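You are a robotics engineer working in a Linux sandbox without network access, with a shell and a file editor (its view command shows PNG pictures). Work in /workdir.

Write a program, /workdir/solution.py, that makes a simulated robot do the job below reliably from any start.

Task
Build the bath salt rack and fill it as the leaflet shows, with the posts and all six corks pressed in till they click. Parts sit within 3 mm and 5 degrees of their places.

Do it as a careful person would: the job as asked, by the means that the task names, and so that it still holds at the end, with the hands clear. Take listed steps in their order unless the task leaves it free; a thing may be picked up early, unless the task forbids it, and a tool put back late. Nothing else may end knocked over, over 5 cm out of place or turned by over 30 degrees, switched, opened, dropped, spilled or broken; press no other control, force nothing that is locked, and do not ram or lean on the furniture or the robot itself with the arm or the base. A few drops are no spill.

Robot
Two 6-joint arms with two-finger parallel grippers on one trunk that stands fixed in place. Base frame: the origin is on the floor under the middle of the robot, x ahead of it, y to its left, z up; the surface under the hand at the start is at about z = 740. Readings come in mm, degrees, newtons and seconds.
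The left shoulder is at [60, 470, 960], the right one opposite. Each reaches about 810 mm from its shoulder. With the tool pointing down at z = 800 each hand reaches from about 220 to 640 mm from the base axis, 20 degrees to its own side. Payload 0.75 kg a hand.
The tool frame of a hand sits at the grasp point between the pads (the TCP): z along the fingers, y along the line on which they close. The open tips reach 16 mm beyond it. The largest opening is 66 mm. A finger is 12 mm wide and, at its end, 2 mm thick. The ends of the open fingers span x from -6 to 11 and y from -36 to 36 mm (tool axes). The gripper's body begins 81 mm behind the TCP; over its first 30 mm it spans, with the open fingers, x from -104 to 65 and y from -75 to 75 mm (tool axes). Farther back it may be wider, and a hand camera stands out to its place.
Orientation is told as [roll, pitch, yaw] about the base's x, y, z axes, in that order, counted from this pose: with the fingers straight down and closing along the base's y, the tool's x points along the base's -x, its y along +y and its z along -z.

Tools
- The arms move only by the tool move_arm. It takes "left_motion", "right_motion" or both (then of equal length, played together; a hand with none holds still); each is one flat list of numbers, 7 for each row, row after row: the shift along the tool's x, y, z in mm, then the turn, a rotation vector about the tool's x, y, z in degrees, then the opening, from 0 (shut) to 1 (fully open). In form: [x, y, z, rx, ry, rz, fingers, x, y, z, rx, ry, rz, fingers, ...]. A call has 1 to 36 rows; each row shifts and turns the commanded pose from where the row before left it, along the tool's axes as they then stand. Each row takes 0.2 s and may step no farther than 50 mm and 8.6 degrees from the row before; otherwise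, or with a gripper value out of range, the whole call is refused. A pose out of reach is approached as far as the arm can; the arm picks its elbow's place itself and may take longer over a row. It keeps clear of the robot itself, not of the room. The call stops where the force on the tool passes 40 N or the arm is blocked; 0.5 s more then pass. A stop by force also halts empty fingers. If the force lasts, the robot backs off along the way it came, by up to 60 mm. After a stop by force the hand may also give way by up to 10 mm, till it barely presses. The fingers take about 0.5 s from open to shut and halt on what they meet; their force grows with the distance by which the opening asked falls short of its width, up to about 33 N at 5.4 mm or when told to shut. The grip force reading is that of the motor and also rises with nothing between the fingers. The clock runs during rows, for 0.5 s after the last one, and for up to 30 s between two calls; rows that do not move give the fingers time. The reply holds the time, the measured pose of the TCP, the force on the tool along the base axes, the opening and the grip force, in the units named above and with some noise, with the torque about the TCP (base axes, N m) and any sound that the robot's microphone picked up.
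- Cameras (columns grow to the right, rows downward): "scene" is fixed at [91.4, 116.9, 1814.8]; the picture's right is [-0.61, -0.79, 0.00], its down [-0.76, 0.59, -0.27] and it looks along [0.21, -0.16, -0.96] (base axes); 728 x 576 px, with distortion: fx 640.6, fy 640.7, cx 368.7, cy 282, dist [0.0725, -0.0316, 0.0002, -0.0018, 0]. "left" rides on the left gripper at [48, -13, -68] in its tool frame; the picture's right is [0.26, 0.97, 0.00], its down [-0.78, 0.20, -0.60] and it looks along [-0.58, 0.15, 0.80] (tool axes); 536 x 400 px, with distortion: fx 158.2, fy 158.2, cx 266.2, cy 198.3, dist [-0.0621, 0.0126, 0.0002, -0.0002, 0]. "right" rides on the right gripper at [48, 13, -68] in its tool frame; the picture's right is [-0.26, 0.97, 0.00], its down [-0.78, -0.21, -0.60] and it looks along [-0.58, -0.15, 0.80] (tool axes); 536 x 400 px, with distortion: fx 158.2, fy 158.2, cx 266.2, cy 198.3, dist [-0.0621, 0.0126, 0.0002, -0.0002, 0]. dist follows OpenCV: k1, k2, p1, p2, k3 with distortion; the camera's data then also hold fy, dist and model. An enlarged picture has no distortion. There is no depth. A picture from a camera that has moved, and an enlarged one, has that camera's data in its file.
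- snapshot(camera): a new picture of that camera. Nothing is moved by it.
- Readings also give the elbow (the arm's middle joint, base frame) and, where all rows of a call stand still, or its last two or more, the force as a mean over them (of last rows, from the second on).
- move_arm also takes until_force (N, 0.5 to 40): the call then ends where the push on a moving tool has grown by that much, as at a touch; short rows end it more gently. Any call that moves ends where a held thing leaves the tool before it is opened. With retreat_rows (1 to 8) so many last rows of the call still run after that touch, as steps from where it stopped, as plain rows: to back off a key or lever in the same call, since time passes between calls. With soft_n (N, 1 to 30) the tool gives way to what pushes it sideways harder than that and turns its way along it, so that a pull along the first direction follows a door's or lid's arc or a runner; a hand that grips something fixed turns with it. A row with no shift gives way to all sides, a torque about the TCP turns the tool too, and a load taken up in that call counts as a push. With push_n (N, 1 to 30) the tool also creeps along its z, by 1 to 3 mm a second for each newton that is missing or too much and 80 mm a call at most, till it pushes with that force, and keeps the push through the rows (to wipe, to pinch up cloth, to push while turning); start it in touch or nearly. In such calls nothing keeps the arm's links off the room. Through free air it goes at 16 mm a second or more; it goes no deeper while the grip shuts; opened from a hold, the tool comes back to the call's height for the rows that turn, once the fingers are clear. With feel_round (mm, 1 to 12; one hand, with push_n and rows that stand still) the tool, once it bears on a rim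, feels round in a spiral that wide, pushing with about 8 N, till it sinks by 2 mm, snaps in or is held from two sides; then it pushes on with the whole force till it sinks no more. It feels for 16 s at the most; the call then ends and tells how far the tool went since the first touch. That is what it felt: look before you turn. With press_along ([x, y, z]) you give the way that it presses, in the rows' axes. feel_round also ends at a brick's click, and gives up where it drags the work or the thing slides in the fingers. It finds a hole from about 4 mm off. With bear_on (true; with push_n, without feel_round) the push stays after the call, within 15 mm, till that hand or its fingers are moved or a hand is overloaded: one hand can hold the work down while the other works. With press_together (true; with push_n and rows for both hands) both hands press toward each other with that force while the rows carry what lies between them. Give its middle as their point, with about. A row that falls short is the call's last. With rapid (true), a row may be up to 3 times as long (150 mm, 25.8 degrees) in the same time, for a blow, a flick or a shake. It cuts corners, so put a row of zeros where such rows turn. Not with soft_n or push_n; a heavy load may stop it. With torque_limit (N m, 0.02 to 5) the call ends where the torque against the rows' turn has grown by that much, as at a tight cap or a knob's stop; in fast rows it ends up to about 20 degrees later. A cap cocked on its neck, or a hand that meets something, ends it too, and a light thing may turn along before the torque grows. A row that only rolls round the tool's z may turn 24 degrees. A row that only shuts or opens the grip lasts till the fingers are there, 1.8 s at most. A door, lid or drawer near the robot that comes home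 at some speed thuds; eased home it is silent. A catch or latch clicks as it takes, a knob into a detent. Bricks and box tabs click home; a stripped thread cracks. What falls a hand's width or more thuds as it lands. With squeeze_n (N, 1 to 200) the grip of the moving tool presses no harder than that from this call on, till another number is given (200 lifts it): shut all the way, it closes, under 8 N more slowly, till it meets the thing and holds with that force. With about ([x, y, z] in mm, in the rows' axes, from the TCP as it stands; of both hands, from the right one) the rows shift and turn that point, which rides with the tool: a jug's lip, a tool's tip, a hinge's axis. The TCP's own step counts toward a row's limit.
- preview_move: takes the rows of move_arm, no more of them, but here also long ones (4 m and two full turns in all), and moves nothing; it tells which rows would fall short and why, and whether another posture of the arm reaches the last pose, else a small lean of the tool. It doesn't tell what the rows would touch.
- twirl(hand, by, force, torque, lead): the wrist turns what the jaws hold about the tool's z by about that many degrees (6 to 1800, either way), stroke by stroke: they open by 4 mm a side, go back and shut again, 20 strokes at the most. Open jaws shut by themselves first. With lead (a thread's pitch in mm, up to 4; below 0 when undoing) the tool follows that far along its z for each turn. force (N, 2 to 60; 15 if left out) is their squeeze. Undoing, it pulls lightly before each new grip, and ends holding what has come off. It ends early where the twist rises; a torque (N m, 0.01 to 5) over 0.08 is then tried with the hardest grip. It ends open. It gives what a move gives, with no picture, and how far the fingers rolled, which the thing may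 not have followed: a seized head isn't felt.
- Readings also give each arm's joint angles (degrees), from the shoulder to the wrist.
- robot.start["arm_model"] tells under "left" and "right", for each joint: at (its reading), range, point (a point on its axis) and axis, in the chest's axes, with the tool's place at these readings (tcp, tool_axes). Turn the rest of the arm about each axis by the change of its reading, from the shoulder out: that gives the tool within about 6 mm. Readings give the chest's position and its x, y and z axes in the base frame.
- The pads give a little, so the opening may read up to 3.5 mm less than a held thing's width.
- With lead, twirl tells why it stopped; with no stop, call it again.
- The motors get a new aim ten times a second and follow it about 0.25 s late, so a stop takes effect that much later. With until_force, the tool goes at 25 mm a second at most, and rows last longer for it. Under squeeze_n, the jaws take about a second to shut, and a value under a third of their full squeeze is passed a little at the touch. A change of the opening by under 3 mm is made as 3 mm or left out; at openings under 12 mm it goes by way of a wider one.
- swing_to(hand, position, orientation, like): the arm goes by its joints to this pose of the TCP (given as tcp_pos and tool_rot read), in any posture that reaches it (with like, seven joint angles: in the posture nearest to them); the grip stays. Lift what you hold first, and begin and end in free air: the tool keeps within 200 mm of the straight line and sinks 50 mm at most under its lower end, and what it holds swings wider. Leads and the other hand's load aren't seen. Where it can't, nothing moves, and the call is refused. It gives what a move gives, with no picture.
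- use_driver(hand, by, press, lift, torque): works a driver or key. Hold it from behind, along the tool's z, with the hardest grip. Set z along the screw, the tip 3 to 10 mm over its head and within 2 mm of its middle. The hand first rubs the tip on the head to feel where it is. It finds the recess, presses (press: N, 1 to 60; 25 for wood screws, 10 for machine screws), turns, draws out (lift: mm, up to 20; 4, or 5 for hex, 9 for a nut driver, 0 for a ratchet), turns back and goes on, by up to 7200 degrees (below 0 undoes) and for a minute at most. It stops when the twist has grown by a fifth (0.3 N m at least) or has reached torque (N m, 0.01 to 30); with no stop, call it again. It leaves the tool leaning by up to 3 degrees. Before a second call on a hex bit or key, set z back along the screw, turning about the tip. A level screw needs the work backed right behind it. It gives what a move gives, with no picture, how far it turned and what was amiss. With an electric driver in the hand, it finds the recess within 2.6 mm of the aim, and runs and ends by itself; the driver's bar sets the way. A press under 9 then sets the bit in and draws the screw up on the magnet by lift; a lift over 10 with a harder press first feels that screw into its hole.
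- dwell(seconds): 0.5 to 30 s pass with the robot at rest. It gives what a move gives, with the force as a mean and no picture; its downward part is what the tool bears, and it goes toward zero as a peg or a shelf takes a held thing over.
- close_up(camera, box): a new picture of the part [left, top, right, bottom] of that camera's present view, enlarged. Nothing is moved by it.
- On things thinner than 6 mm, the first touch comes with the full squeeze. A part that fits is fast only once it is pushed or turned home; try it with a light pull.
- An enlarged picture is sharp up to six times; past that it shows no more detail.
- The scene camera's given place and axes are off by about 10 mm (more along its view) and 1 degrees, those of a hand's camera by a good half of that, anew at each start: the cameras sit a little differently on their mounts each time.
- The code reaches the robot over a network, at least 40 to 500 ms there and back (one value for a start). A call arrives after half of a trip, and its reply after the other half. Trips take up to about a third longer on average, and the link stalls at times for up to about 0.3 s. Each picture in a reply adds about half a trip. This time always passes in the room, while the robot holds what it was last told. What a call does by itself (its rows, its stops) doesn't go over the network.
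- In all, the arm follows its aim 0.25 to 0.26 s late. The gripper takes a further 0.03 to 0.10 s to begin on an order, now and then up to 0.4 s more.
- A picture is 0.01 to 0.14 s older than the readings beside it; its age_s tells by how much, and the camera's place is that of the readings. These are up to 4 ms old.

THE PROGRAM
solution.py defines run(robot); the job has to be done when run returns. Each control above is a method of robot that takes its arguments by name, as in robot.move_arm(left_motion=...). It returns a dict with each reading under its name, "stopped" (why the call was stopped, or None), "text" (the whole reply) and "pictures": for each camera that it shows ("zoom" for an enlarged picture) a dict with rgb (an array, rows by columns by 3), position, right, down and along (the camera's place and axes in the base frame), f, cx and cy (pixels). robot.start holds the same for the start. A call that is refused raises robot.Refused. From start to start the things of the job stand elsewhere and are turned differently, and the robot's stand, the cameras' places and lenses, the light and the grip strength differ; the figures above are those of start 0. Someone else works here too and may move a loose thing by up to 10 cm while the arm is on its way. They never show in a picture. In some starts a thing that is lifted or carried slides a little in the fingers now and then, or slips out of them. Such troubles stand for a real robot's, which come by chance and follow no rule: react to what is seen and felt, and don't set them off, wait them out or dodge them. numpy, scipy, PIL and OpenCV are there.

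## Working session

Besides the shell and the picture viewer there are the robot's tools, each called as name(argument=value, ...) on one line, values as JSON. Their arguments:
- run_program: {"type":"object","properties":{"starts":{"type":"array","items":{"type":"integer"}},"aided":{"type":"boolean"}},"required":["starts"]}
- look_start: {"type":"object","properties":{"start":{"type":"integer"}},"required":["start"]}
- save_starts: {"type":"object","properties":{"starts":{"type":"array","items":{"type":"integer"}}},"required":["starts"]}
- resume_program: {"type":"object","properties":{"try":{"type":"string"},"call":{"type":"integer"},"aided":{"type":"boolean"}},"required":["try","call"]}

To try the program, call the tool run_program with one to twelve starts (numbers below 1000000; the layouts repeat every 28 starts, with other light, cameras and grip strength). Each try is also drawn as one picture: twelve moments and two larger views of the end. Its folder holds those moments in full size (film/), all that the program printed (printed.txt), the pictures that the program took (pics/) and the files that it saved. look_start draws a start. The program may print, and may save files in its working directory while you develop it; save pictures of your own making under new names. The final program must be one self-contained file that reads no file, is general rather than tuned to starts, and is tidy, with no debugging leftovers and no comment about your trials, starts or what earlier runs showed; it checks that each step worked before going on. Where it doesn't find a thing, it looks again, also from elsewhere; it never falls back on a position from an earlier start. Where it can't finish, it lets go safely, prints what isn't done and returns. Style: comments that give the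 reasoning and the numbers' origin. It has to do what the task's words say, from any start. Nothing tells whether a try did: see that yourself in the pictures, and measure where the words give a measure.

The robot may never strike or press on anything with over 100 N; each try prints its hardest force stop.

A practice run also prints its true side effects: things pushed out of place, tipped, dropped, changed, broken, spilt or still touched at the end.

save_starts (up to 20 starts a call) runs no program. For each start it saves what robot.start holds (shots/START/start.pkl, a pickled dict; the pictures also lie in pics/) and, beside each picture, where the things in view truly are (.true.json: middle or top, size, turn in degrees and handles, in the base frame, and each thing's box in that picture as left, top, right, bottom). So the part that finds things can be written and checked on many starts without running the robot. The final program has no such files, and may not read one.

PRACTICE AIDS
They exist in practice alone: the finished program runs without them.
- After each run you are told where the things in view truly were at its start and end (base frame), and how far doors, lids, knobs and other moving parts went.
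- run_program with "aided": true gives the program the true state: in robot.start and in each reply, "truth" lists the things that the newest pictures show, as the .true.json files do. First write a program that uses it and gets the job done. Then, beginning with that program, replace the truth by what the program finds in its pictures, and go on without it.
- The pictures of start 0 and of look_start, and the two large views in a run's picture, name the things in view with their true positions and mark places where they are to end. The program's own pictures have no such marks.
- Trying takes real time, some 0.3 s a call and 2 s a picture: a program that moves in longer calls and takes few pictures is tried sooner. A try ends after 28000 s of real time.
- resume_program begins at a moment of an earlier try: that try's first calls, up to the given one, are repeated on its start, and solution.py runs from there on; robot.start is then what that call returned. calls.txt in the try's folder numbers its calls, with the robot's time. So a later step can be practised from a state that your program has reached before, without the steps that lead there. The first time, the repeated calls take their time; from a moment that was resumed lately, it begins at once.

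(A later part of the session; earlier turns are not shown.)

```bash
cd /workdir && cat src/10_geom.py src/20_shapes.py
```

```text
import numpy as np
import cv2
from scipy.optimize import linear_sum_assignment
from scipy.spatial import ConvexHull

# ----------------------------------------------------------------------------------------------
# Geometry.  Poses are 4 x 4 matrices; lengths are in mm, angles in degrees unless said otherwise.
# ----------------------------------------------------------------------------------------------
X, Y, Z = np.eye(3)
inverse = np.linalg.inv
FINGERS_DOWN = np.diag([-1.0, 1.0, -1.0])       # the tool's axes at roll = pitch = yaw = 0


def norm(v):
    return float(np.linalg.norm(v))


def unit(v):
    return np.asarray(v, float) / np.maximum(np.linalg.norm(v, axis=-1, keepdims=True), 1e-9)


def wrap(angle, period=360.0):
    return (angle + period / 2) % period - period / 2


def turn(vector):
    """Rotation matrix of a rotation vector in degrees."""
    return cv2.Rodrigues(np.radians(np.asarray(vector, float)))[0]


def turn_of(R):
    """Rotation vector, in degrees, of a rotation matrix."""
    return np.degrees(cv2.Rodrigues(np.ascontiguousarray(R[:3, :3]))[0].ravel())


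def turn_between(a, b):
    """The least rotation that takes direction a to direction b."""
    axis = np.cross(a, b)
    return turn(unit(axis) * np.degrees(np.arctan2(norm(axis), np.dot(a, b))))


def angle_between(a, b):
    return float(np.degrees(np.arctan2(norm(np.cross(a, b)), np.dot(a, b))))


def heading(v):
    return float(np.degrees(np.arctan2(v[1], v[0])))


def toward(azimuth):
    return np.array([np.cos(np.radians(azimuth)), np.sin(np.radians(azimuth)), 0.0])


def pose(p=(0, 0, 0), R=None):
    T = np.eye(4)
    T[:3, 3] = p
    if R is not None:
        T[:3, :3] = R
    return T


def apply(T, points):
    return np.asarray(points, float) @ T[:3, :3].T + T[:3, 3]


def shifted(T, by):
    return pose(by) @ T


def turned_about(R, point):
    return pose(point - R @ point, R)


def nudged(T, step):
    """T shifted by step[:3] and turned about its own origin by step[3:], both in the outer frame."""
    return pose(T[:3, 3] + step[:3], turn(step[3:]) @ T[:3, :3])


def difference(A, B):
    """The step that nudges B onto A."""
    return np.r_[A[:3, 3] - B[:3, 3], turn_of(A[:3, :3] @ B[:3, :3].T)]


def tool_pose(p, azimuth, tilt):
    """The tool at p with its jaws level, its fingers leaning by tilt from straight down toward azimuth."""
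    return pose(p, turn(azimuth * Z) @ turn(-tilt * Y) @ FINGERS_DOWN)


def lattice(ranges, step):
    """Points on the faces of a box."""
    grid = np.stack(np.meshgrid(*[np.linspace(a, b, int(np.ceil((b - a) / step)) + 1) for a, b in ranges]), -1)
    grid = grid.reshape(-1, 3)
    return grid[np.any((grid == grid.min(axis=0)) | (grid == grid.max(axis=0)), axis=1)]


# ----------------------------------------------------------------------------------------------
# The things.  Sizes are those of the kit, measured in enlarged pictures.  Flat things have their
# origin under their middle and their y along their length; round ones have it at their lower end.
# ----------------------------------------------------------------------------------------------
TABLE_Z = 740.0
FOOT_SIZE = (76.0, 262.0, 19.5)
RAIL_SIZE = (42.0, 262.0, 10.0)
POST_Y = (120.0, -120.0)
PITCH = 36.0
TUBE_Y = (90.0, 54.0, 18.0, -18.0, -54.0, -90.0)     # left to right, seen from the label (at -x)
# The leaflet's order of the salts, with each one's place on the colour wheel.
HUES = {'red': 0, 'orange': 30, 'yellow': 55, 'green': 115, 'blue': 205, 'purple': 275}
TUBE_HOLE_R, PEG_HOLE_R, CORK_HOLE_R = 12.75, 4.45, 9.55
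POST_R, PEG_R, POST_LOW, POST_HIGH, POST_LENGTH = 8.0, 4.0, 11.0, 66.0, 84.0
TUBE_R, TUBE_LENGTH, SALT_LEVEL = 12.0, 110.0, 91.0
CORK_R, PLUG_R, PLUG_LENGTH, CORK_LENGTH = 13.0, 9.2, 11.0, 24.0
PLATE = 7.0                                     # thickness of both boards
CORK_STRIP_TOP, TUBE_STRIP_TOP, RAIL_REST = 21.0, 33.0, 19.3
CORK_HOLES = [(x, y) for x in (-70.0, -10.0) for y in (100.0, 40.0, -20.0)]
POST_HOLES = [(-70.0, -90.0), (-10.0, -90.0)]
RAIL_ON_BOARD = (67.0, 0.0, RAIL_REST)
TUBE_HOLES = [(x, y) for x in (-45.0, 45.0) for y in (80.0, 0.0, -80.0)]
ON_TABLE = ('foot', 'cork board', 'tube board')
SPACING = 3.0                                   # between the points at which edges are looked for


class Shape:
    """A thing's solids (for hiding and collisions) and its edges (for finding it in pictures)."""

    def __init__(self):
        self.boxes, self.drums = [], []
        self.fixed = np.zeros((0, 4, 3))        # per edge point: place, tangent, both faces' normals
        self.height = 0.0

    @property
    def radius(self):
        """Of a ball round the middle that holds it."""
        flat = max([norm(np.abs(m[:2]) + h[:2]) for m, h in self.boxes] + [drum[3] for drum in self.drums])
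        return np.hypot(flat, self.height / 2)

    def _edge(self, points, tangents, first, second):
        rows = np.stack(np.broadcast_arrays(points, tangents, first, second), axis=1)
        self.fixed = np.concatenate([self.fixed, rows])

    def line(self, a, b, first, second):
        a, b = np.asarray(a, float), np.asarray(b, float)
        n = max(2, int(norm(b - a) / SPACING))
        self._edge(a + (np.arange(n)[:, None] + 0.5) / n * (b - a), unit(b - a), first, second)
        return self

    def circle(self, x, y, z, radius, cap, wall=1.0):
        """The edge between a face with normal cap * z and a wall that faces out (1) or in (-1)."""
        a = np.linspace(0, 2 * np.pi, int(max(16, 3 * radius)), endpoint=False)
        out = np.c_[np.cos(a), np.sin(a), 0 * a]
        self._edge((x, y, z) + radius * out, np.cross(Z, out), cap * Z, wall * out)
        return self

    def box(self, x, y, z, size, edges=True):
        half = np.array(size) / 2
        middle = np.array([x, y, z + half[2]])
        self.boxes.append((middle, half))
        self.height = max(self.height, z + size[2])
        for i in range(3 * edges):
            along, a, b = np.roll(np.eye(3), -i, axis=0)
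            for first in (a, -a):
                for second in (b, -b):
                    corner = middle + half * (first + second)
                    self.line(corner - half * along, corner + half * along, first, second)
        return self

    def drum(self, low, high, radius, low_radius=None, caps=(-1, 1)):
        low_radius = low_radius or radius
        self.drums.append((low, high, low_radius, radius))
        self.height = max(self.height, high)
        for cap in caps:
            self.circle(0, 0, high if cap > 0 else low, radius if cap > 0 else low_radius, cap)
        return self

    def edges(self, eye):
        """The edge points that face the eye: place, tangent, the way out, and whether an outline."""
        place, tangent, first, second = self.fixed.transpose(1, 0, 2)
        facing = [np.sum((eye - place) * n, axis=1) > 0 for n in (first, second)]
        keep = facing[0] | facing[1]
        parts = [(place[keep], tangent[keep], (first + second)[keep], (facing[0] ^ facing[1])[keep])]
        away = norm(eye[:2])
        for low, high, low_radius, radius in self.drums:
            if away > 1.05 * max(radius, low_radius):
                n = int(np.clip((high - low) / 2, 4, 24))
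                s = (np.arange(n)[:, None] + 0.5) / n
                for side in (1, -1):
                    out = toward(heading(eye) + side * np.degrees(np.arccos(radius / away)))
                    a, b = low * Z + low_radius * out, high * Z + radius * out
                    parts.append((a + s * (b - a), 0 * s + unit(b - a), 0 * s + out, np.ones(n, bool)))
        return [np.concatenate(column) for column in zip(*parts)]

    def hit(self, eye, rays, grow=0.0):
        """For each ray eye + t * ray, the t at which it first meets a solid, or infinity."""
        first = np.full(len(rays), np.inf)
        rays = np.where(np.abs(rays) < 1e-9, 1e-9, rays)
        spans = []
        for middle, half in self.boxes:
            a, b = (middle - half - grow - eye) / rays, (middle + half + grow - eye) / rays
            spans.append((np.minimum(a, b).max(axis=1), np.maximum(a, b).min(axis=1)))
        for low, high, low_radius, radius in self.drums:
            flat = np.sum(rays[:, :2] ** 2, axis=1)
            near = -(rays[:, :2] @ eye[:2]) / flat
            room = near ** 2 - (eye[:2] @ eye[:2] - ((radius + low_radius) / 2 + grow) ** 2) / flat
            half = np.where(room > 0, np.sqrt(np.abs(room)), -1.0)
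            a, b = (low - grow - eye[2]) / rays[:, 2], (high + grow - eye[2]) / rays[:, 2]
            spans.append((np.maximum(near - half, np.minimum(a, b)), np.minimum(near + half, np.maximum(a, b))))
        for enter, leave in spans:
            first = np.where((enter < leave) & (enter > 0), np.minimum(first, enter), first)
        return first

    def distance(self, points):
        """How far each point lies outside the solids (negative inside)."""
        gaps = [np.abs(points - middle) - half for middle, half in self.boxes]
        for low, high, _, radius in self.drums:
            gaps.append(np.c_[np.hypot(points[:, 0], points[:, 1]) - radius,
                              np.abs(points[:, 2] - (low + high) / 2) - (high - low) / 2])
        return np.min([np.linalg.norm(np.maximum(g, 0), axis=1) + np.minimum(g.max(axis=1), 0)
                       for g in gaps], axis=0)


def holed_bar(size):
    shape = Shape().box(0, 0, 0, size)
    for y in TUBE_Y + POST_Y:
        shape.circle(0, y, size[2], TUBE_HOLE_R if y in TUBE_Y else PEG_HOLE_R, 1, -1)
    return shape


def cork_board():
    shape = Shape().box(0, 0, 0, (200, 266, PLATE))
    for x, _ in POST_HOLES:
        shape.box(x, 5, PLATE, (36, 234, CORK_STRIP_TOP - PLATE))
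    for x, y in CORK_HOLES:
        shape.circle(x, y, CORK_STRIP_TOP, CORK_HOLE_R, 1, -1)
    for y in (72, -72):
        shape.box(RAIL_ON_BOARD[0], y, PLATE, (54, 10, RAIL_REST - PLATE), edges=False)
    return shape


def tube_board():
    shape = Shape().box(0, 0, 0, (200, 262, PLATE))
    for x in (-45, 45):
        shape.box(x, 0, PLATE, (44, 220, TUBE_STRIP_TOP - PLATE))
    return shape


SHAPES = {
    'foot': holed_bar(FOOT_SIZE),
    'rail': holed_bar(RAIL_SIZE),
    'cork board': cork_board(),
    'tube board': tube_board(),
    'post': Shape().drum(0, POST_LOW, PEG_R, caps=(-1,)).drum(POST_LOW, POST_HIGH, POST_R)
                   .drum(POST_HIGH, POST_LENGTH - 4, PEG_R, caps=()).drum(POST_LENGTH - 4, POST_LENGTH, 2.0, PEG_R, caps=(1,)),
    'tube': Shape().drum(0, TUBE_LENGTH, TUBE_R, caps=(1,)).circle(0, 0, TUBE_LENGTH, TUBE_R - 2, 1, -1)
                   .circle(0, 0, 1.5, TUBE_R, -1),                        # its lower edge is rounded
    'cork': Shape().drum(0, PLUG_LENGTH, PLUG_R, 8.5, caps=(-1,)).drum(PLUG_LENGTH, CORK_LENGTH, CORK_R, caps=(-1,))
                   .circle(0, 0, CORK_LENGTH - 0.4, CORK_R - 0.5, 1),     # its top edge is rounded
}


def flat_pose(x, y, yaw, z=TABLE_Z):
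    return pose((x, y, z), turn(yaw * Z))


class Thing:
    def __init__(self, kind, T, on=None, name=None, shape=None):
        self.kind, self.name, self.T = kind, name or kind, T
        self.on = on                            # the big thing that it sits on, if any
        self.shape = shape or SHAPES[kind]
        self.sure = True                        # whether it is known well enough how it lies

    def at(self, x, y, z):
        return apply(self.T, (x, y, z))

    @property
    def axis(self):
        return self.T[:3, 2]

    @property
    def middle(self):
        return self.at(0, 0, self.shape.height / 2)



class Seat:
    """A place on a big thing.  mouths: how far above it a part is when its end meets each hole on its way."""

    def __init__(self, base, local, mouths=(), tube=None, cost=0.0):
        self.base, self.local, self.mouths, self.tube, self.cost = base, local, mouths, tube, cost
        self.hover = max(mouths, default=5) + 20            # the height from which it is looked at
        self.part, self.clicked, self.done = None, False, False

    @property
    def T(self):
        if self.tube:                           # a cork goes where its tube's rim is, which has some play
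            return pose(self.tube.at(0, 0, TUBE_LENGTH - PLUG_LENGTH), self.base.T[:3, :3])
        return self.base.T @ self.local
```

```bash
cd /workdir && cat src/30_vision.py src/35_search.py
```

```text
# ----------------------------------------------------------------------------------------------
# Seeing.  A thing is found by laying its edges on those of a picture.
# ----------------------------------------------------------------------------------------------
class Picture:
    def __init__(self, data):
        self.rgb = np.asarray(data['rgb'], np.float32)
        self.size = np.array(self.rgb.shape[1::-1])
        self.focal = np.array([data['f'], data.get('fy', data['f'])])
        self.centre = np.array([data['cx'], data['cy']])
        self.dist = np.asarray(data.get('dist', np.zeros(5)), float)
        self.whole = self.dist.any()                            # an enlarged picture has no distortion
        axes = np.linalg.svd(np.c_[data['right'], data['down'], data['along']])
        self.T = pose(data['position'], axes[0] @ axes[2])      # corrected by whoever knows better
        self.blind = np.zeros(self.rgb.shape[:2], np.float32)   # 1 where the fingers are
        self.smooth = cv2.GaussianBlur(self.rgb, (0, 0), 0.9)
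        # The tint, red over green and green over blue, is much the same in light and in shadow.
        # The 12 keeps the grain of dark places out of it.
        self.tint = -np.diff(np.log(self.smooth + 12), axis=2)
        layers = np.dstack([self.smooth, self.tint[..., 0]])
        self.slopes = [cv2.Sobel(layers, -1, dx, 1 - dx, ksize=3) / 8 for dx in (1, 0)]
        self.light = cv2.GaussianBlur(self.rgb.mean(axis=2), (0, 0), 3.0) + 12

    @property
    def eye(self):
        return self.T[:3, 3]

    def project(self, points):
        """Pixels of points; far outside the picture for those that lie behind or beside the lens."""
        p = (np.asarray(points, float) - self.eye) @ self.T[:3, :3]
        x, y = np.moveaxis(p[..., :2] / np.maximum(p[..., 2:], 1e-3), -1, 0)
        k1, k2, p1, p2, k3 = self.dist
        r2 = np.minimum(x * x + y * y, 1.5 * np.sum((self.size / 2 / self.focal) ** 2))
        radial = 1 + r2 * (k1 + r2 * (k2 + r2 * k3))
        bent = np.stack([x * radial + 2 * p1 * x * y + p2 * (r2 + 2 * x * x),
                         y * radial + 2 * p2 * x * y + p1 * (r2 + 2 * y * y)], axis=-1)
        return np.where(p[..., 2:] > 5, np.clip(bent * self.focal + self.centre, -9e3, 9e3), -9e3)

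    def rays(self, pixels):
        K = np.array([[self.focal[0], 0, self.centre[0]], [0, self.focal[1], self.centre[1]], [0, 0, 1]])
        flat = cv2.undistortPoints(np.asarray(pixels, float).reshape(-1, 1, 2), K, self.dist)[:, 0]
        return np.c_[flat, np.ones(len(flat))] @ self.T[:3, :3].T

    @staticmethod
    def sample(layer, pixels, outside=0.0):
        grid = np.asarray(pixels, np.float32)
        flat = grid if grid.ndim == 3 else grid.reshape(-1, 1, 2)
        out = cv2.remap(layer, flat, None, cv2.INTER_LINEAR, borderValue=(outside,) * 4)
        return out.reshape(grid.shape[:-1] + layer.shape[2:])

    def shows(self, pixels, margin=3):
        inside = np.all((pixels > margin) & (pixels < self.size - 1 - margin), axis=-1)
        return inside & (self.sample(self.blind, pixels) < 0.5)


def first_hit(things, eye, rays, grow=0.0):
    first = np.full(len(rays), np.inf)
    for thing in things:
        first = np.minimum(first, thing.shape.hit(apply(inverse(thing.T), eye), rays @ thing.T[:3, :3], grow))
    return first


class Edges:
    """The edge points of some things that a picture should show, and what it shows around them."""

    def __init__(self, picture, things, others):
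        self.picture, parts, eye = picture, [], picture.eye
        for thing in things:
            place, tangent, out, outline = thing.shape.edges(apply(inverse(thing.T), eye))
            R = thing.T[:3, :3].T
            parts.append((apply(thing.T, place), tangent @ R, out @ R, outline,
                          (place[:, 2] < 0.1) & (thing.kind in ON_TABLE)))
        place, tangent, out, outline, low = [np.concatenate(column) for column in zip(*parts)]
        pixels = picture.project(place)
        keep = picture.shows(pixels) if len(place) else np.zeros(0, bool)
        rays = place[keep] - eye
        keep[keep] = (first_hit(things, eye, rays, -0.3) > 0.995) & (first_hit(others, eye, rays, 0.5) > 0.98)
        self.place, self.pixels, self.count = place[keep], pixels[keep], int(keep.sum())
        along = picture.project(self.place + 0.1 * tangent[keep]) - self.pixels
        # Points that crowd together in the picture tell no more than one in every three pixels.
        self.weight = np.minimum(1, np.linalg.norm(along, axis=1) * 10 * SPACING / 3)
        # An edge that lies on the table is lost in its own shadow: good to search by, but not to measure.
        self.weight *= np.where(low[keep], 0.15, 1.0)
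        self.normal = unit(along) @ np.array([[0.0, 1], [-1, 0]])
        outward = picture.project(self.place + 0.1 * out[keep]) - self.pixels
        self.normal *= np.where(np.sum(outward * self.normal, axis=1) < 0, -1, 1)[:, None]
        beyond = self.place + 1.5 * unit(out[keep]) - eye
        self.on_table = outline[keep] & np.isinf(first_hit(list(things) + list(others), eye, beyond))

    def jacobian(self, pivot):
        """Pixels across each edge per mm of shift and per degree of turn about the pivot."""
        shift = np.stack([np.sum((self.picture.project(self.place + 0.1 * axis) - self.pixels) * self.normal, axis=1)
                          for axis in np.eye(3)], axis=1) * 10
        return np.c_[shift, np.radians(np.cross(self.place - pivot, shift))]

    def profiles(self, offsets):
        """At these offsets across each edge: the slope along it, and how much of an edge it is (0..1)."""
        picture = self.picture
        grid = self.pixels[:, None] + offsets[None, :, None] * self.normal[:, None]
        gx, gy = [picture.sample(layer, grid) for layer in picture.slopes]
        nx, ny = self.normal[:, 0, None, None], self.normal[:, 1, None, None]
        across, along = gx * nx + gy * ny, gy * nx - gx * ny
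        slope = np.linalg.norm(across[..., :3], axis=-1)
        clean = np.maximum(slope - 1.5 * np.linalg.norm(along[..., :3], axis=-1), 0)
        contrast = clean / picture.sample(picture.light, grid, 255.0)
        reddening = np.maximum(across[..., 3] - 1.5 * np.abs(along[..., 3]), 0)
        # Half marks go to a slope of 4 % of the brightness a pixel, about four times the grain.
        strength = contrast ** 2 / (contrast ** 2 + 0.04 ** 2)
        to_red = reddening ** 2 / (reddening ** 2 + 0.06 ** 2)
        strength = np.where(self.on_table[:, None], 0.5 * strength + 0.5 * to_red, strength)
        seen = picture.shows(grid, 1)
        return slope * seen, strength * seen

    def nearest(self, reach):
        """Offset and strength of the best edge within reach of each point."""
        offsets = np.arange(-reach - 0.5, reach + 0.6, 0.5)
        slope, strength = self.profiles(offsets)
        before, here, after = slope[:, :-2], slope[:, 1:-1], slope[:, 2:]
        strength = np.where((here > before) & (here >= after), strength[:, 1:-1], 0)
        best = np.argmax(strength * np.exp(-(offsets[1:-1] / reach) ** 2), axis=1)
        a, b, c, strength = [v[np.arange(self.count), best] for v in (before, here, after, strength)]
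        return offsets[best + 1] + 0.25 * np.clip((c - a) / np.maximum(2 * b - a - c, 1e-6), -1, 1), strength


class Fit:
    """Moves things as one rigid body until their edges lie on those of the pictures.

    spread: the doubt about their pose, as a 6 x 6 matrix whose columns are one-sigma steps about the pivot.
    The things get their new poses; move is the rigid motion that they made, match the share of
    their edges that was found, and doubt what is left of the spread, as a covariance.
    """
    random = np.random.default_rng(0)

    def __init__(self, pictures, things, others, pivot, spread, search=True):
        self.pictures, self.things, self.others = pictures, things, others
        self.pivot, self.spread = np.asarray(pivot, float), spread
        self.began = [thing.T for thing in things]
        self.state = np.zeros(spread.shape[1])
        self.move, self.match, self.count = np.eye(4), 0.0, 0
        self.doubt = spread @ spread.T
        scatter = np.eye(len(self.state))
        for _ in range(4 * search):
            scatter = self._search(scatter)
            if scatter is None:
                break
        for reach in (3.0, 2.5, 2.0, 1.5, 1.5):
            self._polish(reach)

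    def _set(self, state):
        self.state = state
        self.move = nudged(pose(self.pivot), self.spread @ state) @ pose(-self.pivot)
        for thing, T in zip(self.things, self.began):
            thing.T = self.move @ T

    def _edges(self):
        views = [e for e in (Edges(p, self.things, self.others) for p in self.pictures) if e.count]
        if sum(e.count for e in views) < 10:
            return [], None, None
        pivot = apply(self.move, self.pivot)
        return (views, np.concatenate([e.jacobian(pivot) for e in views]) @ self.spread,
                np.concatenate([e.weight for e in views]))

    def _search(self, scatter):
        """Tries many poses at once on the edge profiles and narrows down round the best of them."""
        views, J, weight = self._edges()
        if not views:
            return None
        sway = np.sqrt(np.mean(np.sum((J @ scatter) ** 2, axis=1)))
        if sway < 1.0:
            return None
        reach = int(min(80, 3 * sway + 4))
        profile = np.concatenate([e.profiles(np.arange(-reach, reach + 1.0))[1] for e in views])
        some = self.random.choice(len(J), min(len(J), 300), replace=False, p=weight / weight.sum())
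        J, profile, mean = J[some], profile[some].astype(np.float32), np.zeros(len(self.state))
        for _ in range(2):
            # The profiles are widened to the gaps between the trials, so that none falls through.
            width = max(1.0, 0.25 * np.sqrt(np.mean(np.sum((J @ scatter) ** 2, axis=1))))
            wide = cv2.dilate(profile, np.ones((1, 2 * int(width / 2) + 1), np.uint8))
            wide = np.pad(cv2.GaussianBlur(wide, (2 * int(2 * width) + 1, 1), 0.7 * width), ((0, 0), (1, 1)))
            trials = mean + self.random.standard_normal((3000, len(mean))) @ scatter.T
            column = np.clip(np.rint(trials @ J.T).astype(int) + reach + 1, 0, 2 * reach + 2)
            score = wide[np.arange(len(J)), column].mean(axis=1)
            score -= 0.004 * np.sum((self.state + trials) ** 2, axis=1)
            best = trials[np.argsort(-score)[:30]]
            mean = best[:6].mean(axis=0)
            scatter = np.linalg.cholesky((best - mean).T @ (best - mean) / len(best) + 0.03 * scatter @ scatter.T)
        self._set(self.state + mean)
        return scatter

    def _polish(self, reach):
        views, J, weight = self._edges()
        if not views:
            self.match = self.count = 0
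            return
        offset, strength = [np.concatenate(v) for v in zip(*[e.nearest(reach) for e in views])]
        step = np.zeros(len(self.state))
        for _ in range(4):
            miss = offset - J @ step
            # Neighbours share their errors, so each point counts as if it were off by a whole pixel.
            w = weight * strength / (1 + (miss / (0.4 * reach)) ** 2) ** 2
            H = J.T @ (J * w[:, None]) + np.eye(len(step))
            step = np.linalg.solve(H, J.T @ (w * offset) - self.state)
        self._set(self.state + step)
        self.count = float(weight.sum())
        self.match = float(np.sum(weight * (strength > 0.25) * (np.abs(miss) < 1.0)) / self.count)
        self.doubt = self.spread @ np.linalg.inv(H) @ self.spread.T


# ----------------------------------------------------------------------------------------------
# Searching by colour, for things whose place isn't known well enough to go by their edges.
# ----------------------------------------------------------------------------------------------
CELL = 4.0
GRID = np.stack(np.meshgrid(np.arange(100, 820, CELL), np.arange(-760, 760, CELL), [0.0], indexing='ij'), -1)[:, :, 0]


def ramp(value, low, high):
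    return np.clip((value - low) / (high - low), 0, 1)


def from_above(picture, z):
    """The picture laid flat on the grid at that height: how much each cell looks like wood, and like the table.

    The table's red over green exceeds its green over blue by about 1; wood has 0.3 to 0.7 of both.
    """
    points = GRID + z * Z
    pixels = picture.project(points)
    seen = picture.shows(pixels) & (unit(picture.eye - points)[..., 2] > 0.5)
    red, yellow = np.moveaxis(picture.sample(picture.tint, pixels), -1, 0)
    table = ramp(red - yellow, 0.25, 0.55)
    return seen * ramp(yellow, -0.1, 0.3) * (1 - table), seen * table


def spot_slab(picture, kind, yaws, taken, side=0):
    """The flat pose at which a wooden slab of that kind fits best: wood within, table around, nothing taken."""
    half = SHAPES[kind].boxes[0][1]
    wood, table = from_above(picture, TABLE_Z + 2 * half[2])
    for thing in taken:
        middle, size = thing.shape.boxes[0]
        wood[np.all(np.abs(apply(inverse(thing.T), GRID) - middle)[..., :2] < size[:2] + 4, axis=-1)] = 0
    steps = np.arange(-46, 47) * CELL
    offsets, best = np.stack(np.meshgrid(steps, steps, [0.0], indexing='ij'), -1)[:, :, 0], (-1.0, None)
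    for yaw in yaws:
        outside = np.max(np.abs(offsets @ turn(yaw * Z))[..., :2] - half[:2], axis=-1)
        inner, ring = outside < -2, (outside > 2) & (outside < 20)
        score = cv2.filter2D(wood - table, -1, inner / inner.sum() - ring / ring.sum(), borderType=cv2.BORDER_CONSTANT) / 2
        score[side * GRID[..., 1] < 0] = -1
        if score.max() > best[0]:
            best = score.max(), flat_pose(*GRID.reshape(-1, 3)[score.argmax(), :2], yaw)
    return best


def front_edge(picture):
    """A pose on the table's front edge, facing inward, from where the red begins; None if little of it is seen."""
    table = from_above(picture, TABLE_Z)[1]
    seen = picture.shows(picture.project(GRID + TABLE_Z * Z))
    red = cv2.erode((table > 0.5).astype(np.uint8), np.ones((2, 3)), anchor=(1, 0)) > 0
    first, columns = red.argmax(axis=0), np.arange(red.shape[1])
    before = np.maximum(first - 3, 0)
    good = red.any(axis=0) & seen[before, columns] & (first > 3)
    x, y = GRID[first, columns][good, :2].T - np.array([[CELL / 2], [0]])
    good = np.abs(y - picture.eye[1]) < 300
    if good.sum() < 40:
        return None
    x, y = x[good], y[good]
    slope = min(np.arange(-0.2, 0.2, 0.005), key=lambda b: np.mean(np.minimum(np.abs(x - b * y - np.median(x - b * y)), 6)))
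    start = np.median(x - slope * y)
    return flat_pose(start, 0, -heading((1, slope))) if np.sum(np.abs(x - slope * y - start) < 5) > 35 else None


def floor_map(things, corner, size):
    """The height of whatever is highest, for each square millimetre of a patch of the table."""
    cells = np.stack(np.meshgrid(np.arange(size), np.arange(size), [0.0], indexing='ij'), -1).reshape(-1, 3)
    eye = np.r_[corner[:2] + size / 2, 1e5]
    depth = first_hit(things, eye, cells + (*corner[:2], TABLE_Z) - eye)
    return (eye[2] + np.minimum(depth, 1) * (TABLE_Z - eye[2])).reshape(size, size)


def strip_points(board):
    """Points on the tops of a board's two strips."""
    return np.concatenate([apply(board.T, middle + half * lattice([(-0.8, 0.8), (-0.9, 0.9), (1, 1)], 0.05))
                           for middle, half in board.shape.boxes[1:3]])


def wood_colour(picture, colour, things):
    """The median colour of the boards' pale wood in a picture, or None if they are out of view."""
    points = np.concatenate([strip_points(thing) for thing in things if thing.kind.endswith('board')])
    pixels = picture.project(points)
    seen = picture.shows(pixels) & (first_hit(things, picture.eye, points - picture.eye) > 0.99)
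    return np.median(picture.sample(colour, pixels)[seen], axis=0) if seen.sum() > 60 else None


def salt_hue(picture, tube, things):
    """The hue of a tube's salt, which shows its true colour only through the mouth; None if that is hidden."""
    points = apply(tube.T, [(x, y, SALT_LEVEL) for x in range(-8, 9) for y in range(-8, 9) if np.hypot(x, y) <= 8])
    mouth = points + (picture.eye - points) * (TUBE_LENGTH - SALT_LEVEL) / (picture.eye - points)[:, 2:]
    pixels, wood = picture.project(points), wood_colour(picture, picture.tint, things)
    seen = picture.shows(pixels) & (np.linalg.norm(mouth - tube.at(0, 0, TUBE_LENGTH), axis=1) < 8.5)
    if seen.sum() < 20 or wood is None:
        return None
    # Under white light the wood's tint is 0.2 and 0.35; what differs from that is the camera's cast.
    red, yellow = np.median(picture.sample(picture.tint, pixels)[seen], axis=0) - wood + (0.2, 0.35)
    return heading((red + yellow / 2, 0.866 * yellow))


def mouth_is_open(picture, tube):
    """Whether the far part of a tube's white rim shows.  A cork, which has little blue, would hide it."""
    blue, near = [], heading(picture.eye - tube.middle)
    for azimuths in (range(-50, 51, 10), range(130, 231, 10)):
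        points = [[tube.at(0, 0, TUBE_LENGTH) + radius * toward(near + a) for radius in np.arange(8, 14.1, 0.5)] for a in azimuths]
        blue.append(np.median(picture.sample(picture.smooth[..., 2], picture.project(points)).max(axis=1)))
    trace('  rim', *blue)
    return blue[1] > max(0.85 * blue[0], 110)


class Clues:
    """How much each pixel of a picture looks like a cork's head and like its plug, from -1 to 1.

    All is counted from the boards' pale wood, which takes the camera's colour cast and exposure out.
    A head is 0.1 redder than that wood, 0.1 less yellow and 0.55 darker; a plug is much like the wood.
    """

    def __init__(self, picture, things, wood):
        """wood: its colour in an earlier picture, for one that shows none."""
        self.picture = picture
        colour = np.dstack([picture.tint, np.log(picture.smooth.mean(axis=2) + 12)])
        seen = wood_colour(picture, colour, things)
        self.wood = wood if seen is None else seen
        red, yellow, light = np.moveaxis(colour - self.wood, -1, 0)
        table, bright = ramp(red - yellow, 0.5, 0.75), ramp(light, -0.32, -0.15)
        head = (ramp(red - yellow, 0.07, 0.15) * ramp(red, -0.02, 0.04) * ramp(yellow, -0.3, -0.22)
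                * ramp(light, -1.6, -1.3) * (1 - bright) * (1 - table))
        plug = (1 - ramp(red - yellow, 0.25, 0.45)) * ramp(light, -0.75, -0.3) * (1 - head)
        # Glare makes a head as light as the wood but leaves it pinker; that speaks neither for nor against.
        glare = ramp(red - yellow, 0.1, 0.16) * ramp(red, -0.13, -0.07) * (1 - ramp(red, 0.04, 0.1)) * ramp(light, -0.6, -0.4)
        # Shaded wood, a head's side and a plug in its head's shadow look alike, and count for little.
        self.head = np.maximum(1.15 * head - 0.15 - 0.85 * np.maximum(table, bright), glare - 1).astype(np.float32)
        self.plug = (plug - np.maximum(table, 0.4 * head)).astype(np.float32)
        self.depth, self.anchor = None, None
        self.explain(things)

    def follow(self, board):
        """Keeps the picture's pose true to the board, whose place gets better known with every look."""
        if self.anchor is None:
            self.anchor = inverse(board.T) @ self.picture.T
        self.picture.T = board.T @ self.anchor

    def explain(self, things):
        """Notes how far along each pixel's ray the first known thing is, and which pixels show a cork."""
        picture, step = self.picture, 2
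        columns, rows = [np.arange(step / 2 - 0.5, n, step) for n in picture.size]
        rays = unit(picture.rays(np.stack(np.meshgrid(columns, rows), axis=-1)))
        solid, cork = [cv2.resize(np.minimum(hit, 5e3).reshape(len(rows), -1).astype(np.float32), tuple(picture.size),
                                  interpolation=cv2.INTER_NEAREST)
                       for hit in (first_hit(things, picture.eye, rays),
                                   first_hit([t for t in things if t.kind in ('cork', 'post', 'tube')], picture.eye, rays, 1.5))]
        self.depth = solid if self.depth is None else np.minimum(self.depth, solid)
        self.head[cork < 5e3] = np.minimum(self.head[cork < 5e3], 0)
        self.plug[solid < 5e3] = np.minimum(self.plug[solid < 5e3], 0)

    def blobs(self):
        """The places and areas (mm^2) of patches that look like part of a cork's head."""
        picture, found = self.picture, []
        mask = cv2.morphologyEx(((self.head > 0.2) & (picture.blind < 0.1)).astype(np.uint8), cv2.MORPH_OPEN, np.ones((3, 3)))
        thickness = cv2.distanceTransform(mask, cv2.DIST_L2, 3)
        for row, column in np.argwhere((thickness >= cv2.dilate(thickness, np.ones((15, 15)))) & (thickness > 1.9)):
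            ray = picture.rays([column, row])[0]
            if unit(ray)[2] < -0.4:
                reach = min(self.depth[row, column] / norm(ray), (TABLE_Z - picture.eye[2]) / ray[2]) + 17 / ray[2]
                found.append((thickness[row, column] * reach / picture.focal[0], picture.eye + reach * ray))
        return found

    def score(self, shape, R, places):
        """For a cork turned by R at each of the places: the area (mm^2) that speaks for it, less that against."""
        picture, middle = self.picture, places.mean(axis=0) + R[:, 2] * shape.height / 2
        along = unit(middle - picture.eye)
        steps = np.arange(-shape.radius, shape.radius, 2.0)
        sheet = np.stack(np.meshgrid(steps, steps, [0.0]), -1).reshape(-1, 3) @ turn_between(Z, along).T
        eye, rays = (picture.eye - places.mean(axis=0)) @ R, (middle + sheet - picture.eye) @ R
        hit = shape.hit(eye, rays)
        skin = eye + rays[hit < np.inf] * hit[hit < np.inf, None]
        points = places[:, None] + skin @ R.T
        pixels = picture.project(points)
        seen = picture.shows(pixels) & (picture.sample(self.depth, pixels) > np.linalg.norm(points - picture.eye, axis=-1) - 3)
        likeness = np.where(skin[:, 2] > PLUG_LENGTH - 0.01, picture.sample(self.head, pixels), picture.sample(self.plug, pixels))
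        return 4 * np.sum(seen * likeness, axis=1), 4 * np.sum(seen, axis=1)


# A cork rests on its plug, on its head, on its head's side, or on the rims of both, which tips it by 22 degrees.
CORK_RESTS = [np.eye(3), turn(180 * X)] + [turn(a * Z) @ turn(tilt * Y) for tilt in (90, 68) for a in range(0, 360, 20)]


def guess_cork(clues, things, near):
    """The resting poses near a point that best explain the pictures: area for, area seen, pose; best first."""
    shape, reach, guesses = SHAPES['cork'], 36, []
    floor = floor_map(things, near - reach, 2 * reach + 1)
    steps = np.arange(-12, 13, 2.0)
    shifts = np.stack(np.meshgrid(steps, steps, [0.0]), -1).reshape(-1, 3)
    for R in CORK_RESTS:
        rim = (shape.fixed[::2, 0] - 17.5 * Z) @ R.T
        cells = np.clip(np.rint(shifts[:, None, :2] + 0.95 * rim[:, :2] + reach).astype(int), 0, 2 * reach)
        heights = np.max(floor[cells[..., 0], cells[..., 1]] - rim[:, 2], axis=1)
        places = np.c_[near[:2] + shifts[:, :2], heights] - 17.5 * R[:, 2]
        if R[2, 2] > 0.99:
            holes = [board.at(x, y, CORK_STRIP_TOP - PLUG_LENGTH) for board in things if board.kind == 'cork board'
                     for x, y in CORK_HOLES]
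            places = np.array([hole for hole in holes if norm((hole - near)[:2]) < 20] + list(places))
        good, seen = np.sum([clue.score(shape, R, places) for clue in clues], axis=0)
        guesses.append((good.max(), seen[good.argmax()], pose(places[good.argmax()], R)))
    return sorted(guesses, key=lambda guess: -guess[0])


def identify_cork(clues, things, near):
    """The cork near a point and its merit: about 2 for a clear one, under 0.9 for other things.

    The best few guesses are fitted by their edges, which decide.
    """
    def rated(T, spread):
        cork = Thing('cork', T)
        fit = Fit([clue.picture for clue in clues], [cork], things, cork.middle, np.diag(spread))
        good, seen = np.sum([clue.score(cork.shape, cork.T[:3, :3], cork.T[None, :3, 3]) for clue in clues], axis=0)[:, 0]
        trace('    guess', angle_between(cork.axis, Z), heading(cork.axis), cork.middle, good, seen, fit.match, fit.count)
        return good / max(seen, 300) + 1.5 * fit.match * min(1, fit.count / 30), cork

    fits, tested, guesses = [(0.0, None)], [], guess_cork(clues, things, near)
    if guesses[0][0] < max(100, 0.15 * guesses[0][1]):
        return fits[0]
    for good, _, T in guesses:
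        # Lying guesses come in dozens; only the few best and unlike ones of each tilt are worth a fit.
        alike = [angle_between(T[:3, 2], axis) for axis in tested if abs(axis[2] - T[2, 2]) < 0.1]
        lying = abs(T[2, 2]) < 0.9
        if not lying or (len(alike) < 3 and good > 100 and min(alike, default=90) > 50):
            tested.append(T[:3, 2])
            fits.append(rated(T, [1.5, 1.5, 1.0, 6, 6, 10] if lying else [2.5, 2.5, 1.0, 4, 4, 0.1]))
    merit, cork = max(fits, key=lambda fit: fit[0])
    if 0.9 < merit < 1.55:
        # A poor fit may be of a cork that leans on something, or is stuck aslant in a hole.
        for axis in [turn(angle * Z) @ X for angle in range(0, 360, 60)]:
            T = shifted(turned_about(turn(20 * axis), cork.middle) @ cork.T, -3 * Z)
            fits += [fit for fit in [rated(T, [3, 3, 3, 7, 7, 7])] if fit[0] > merit + 0.15]
    return max(fits, key=lambda fit: fit[0])
```

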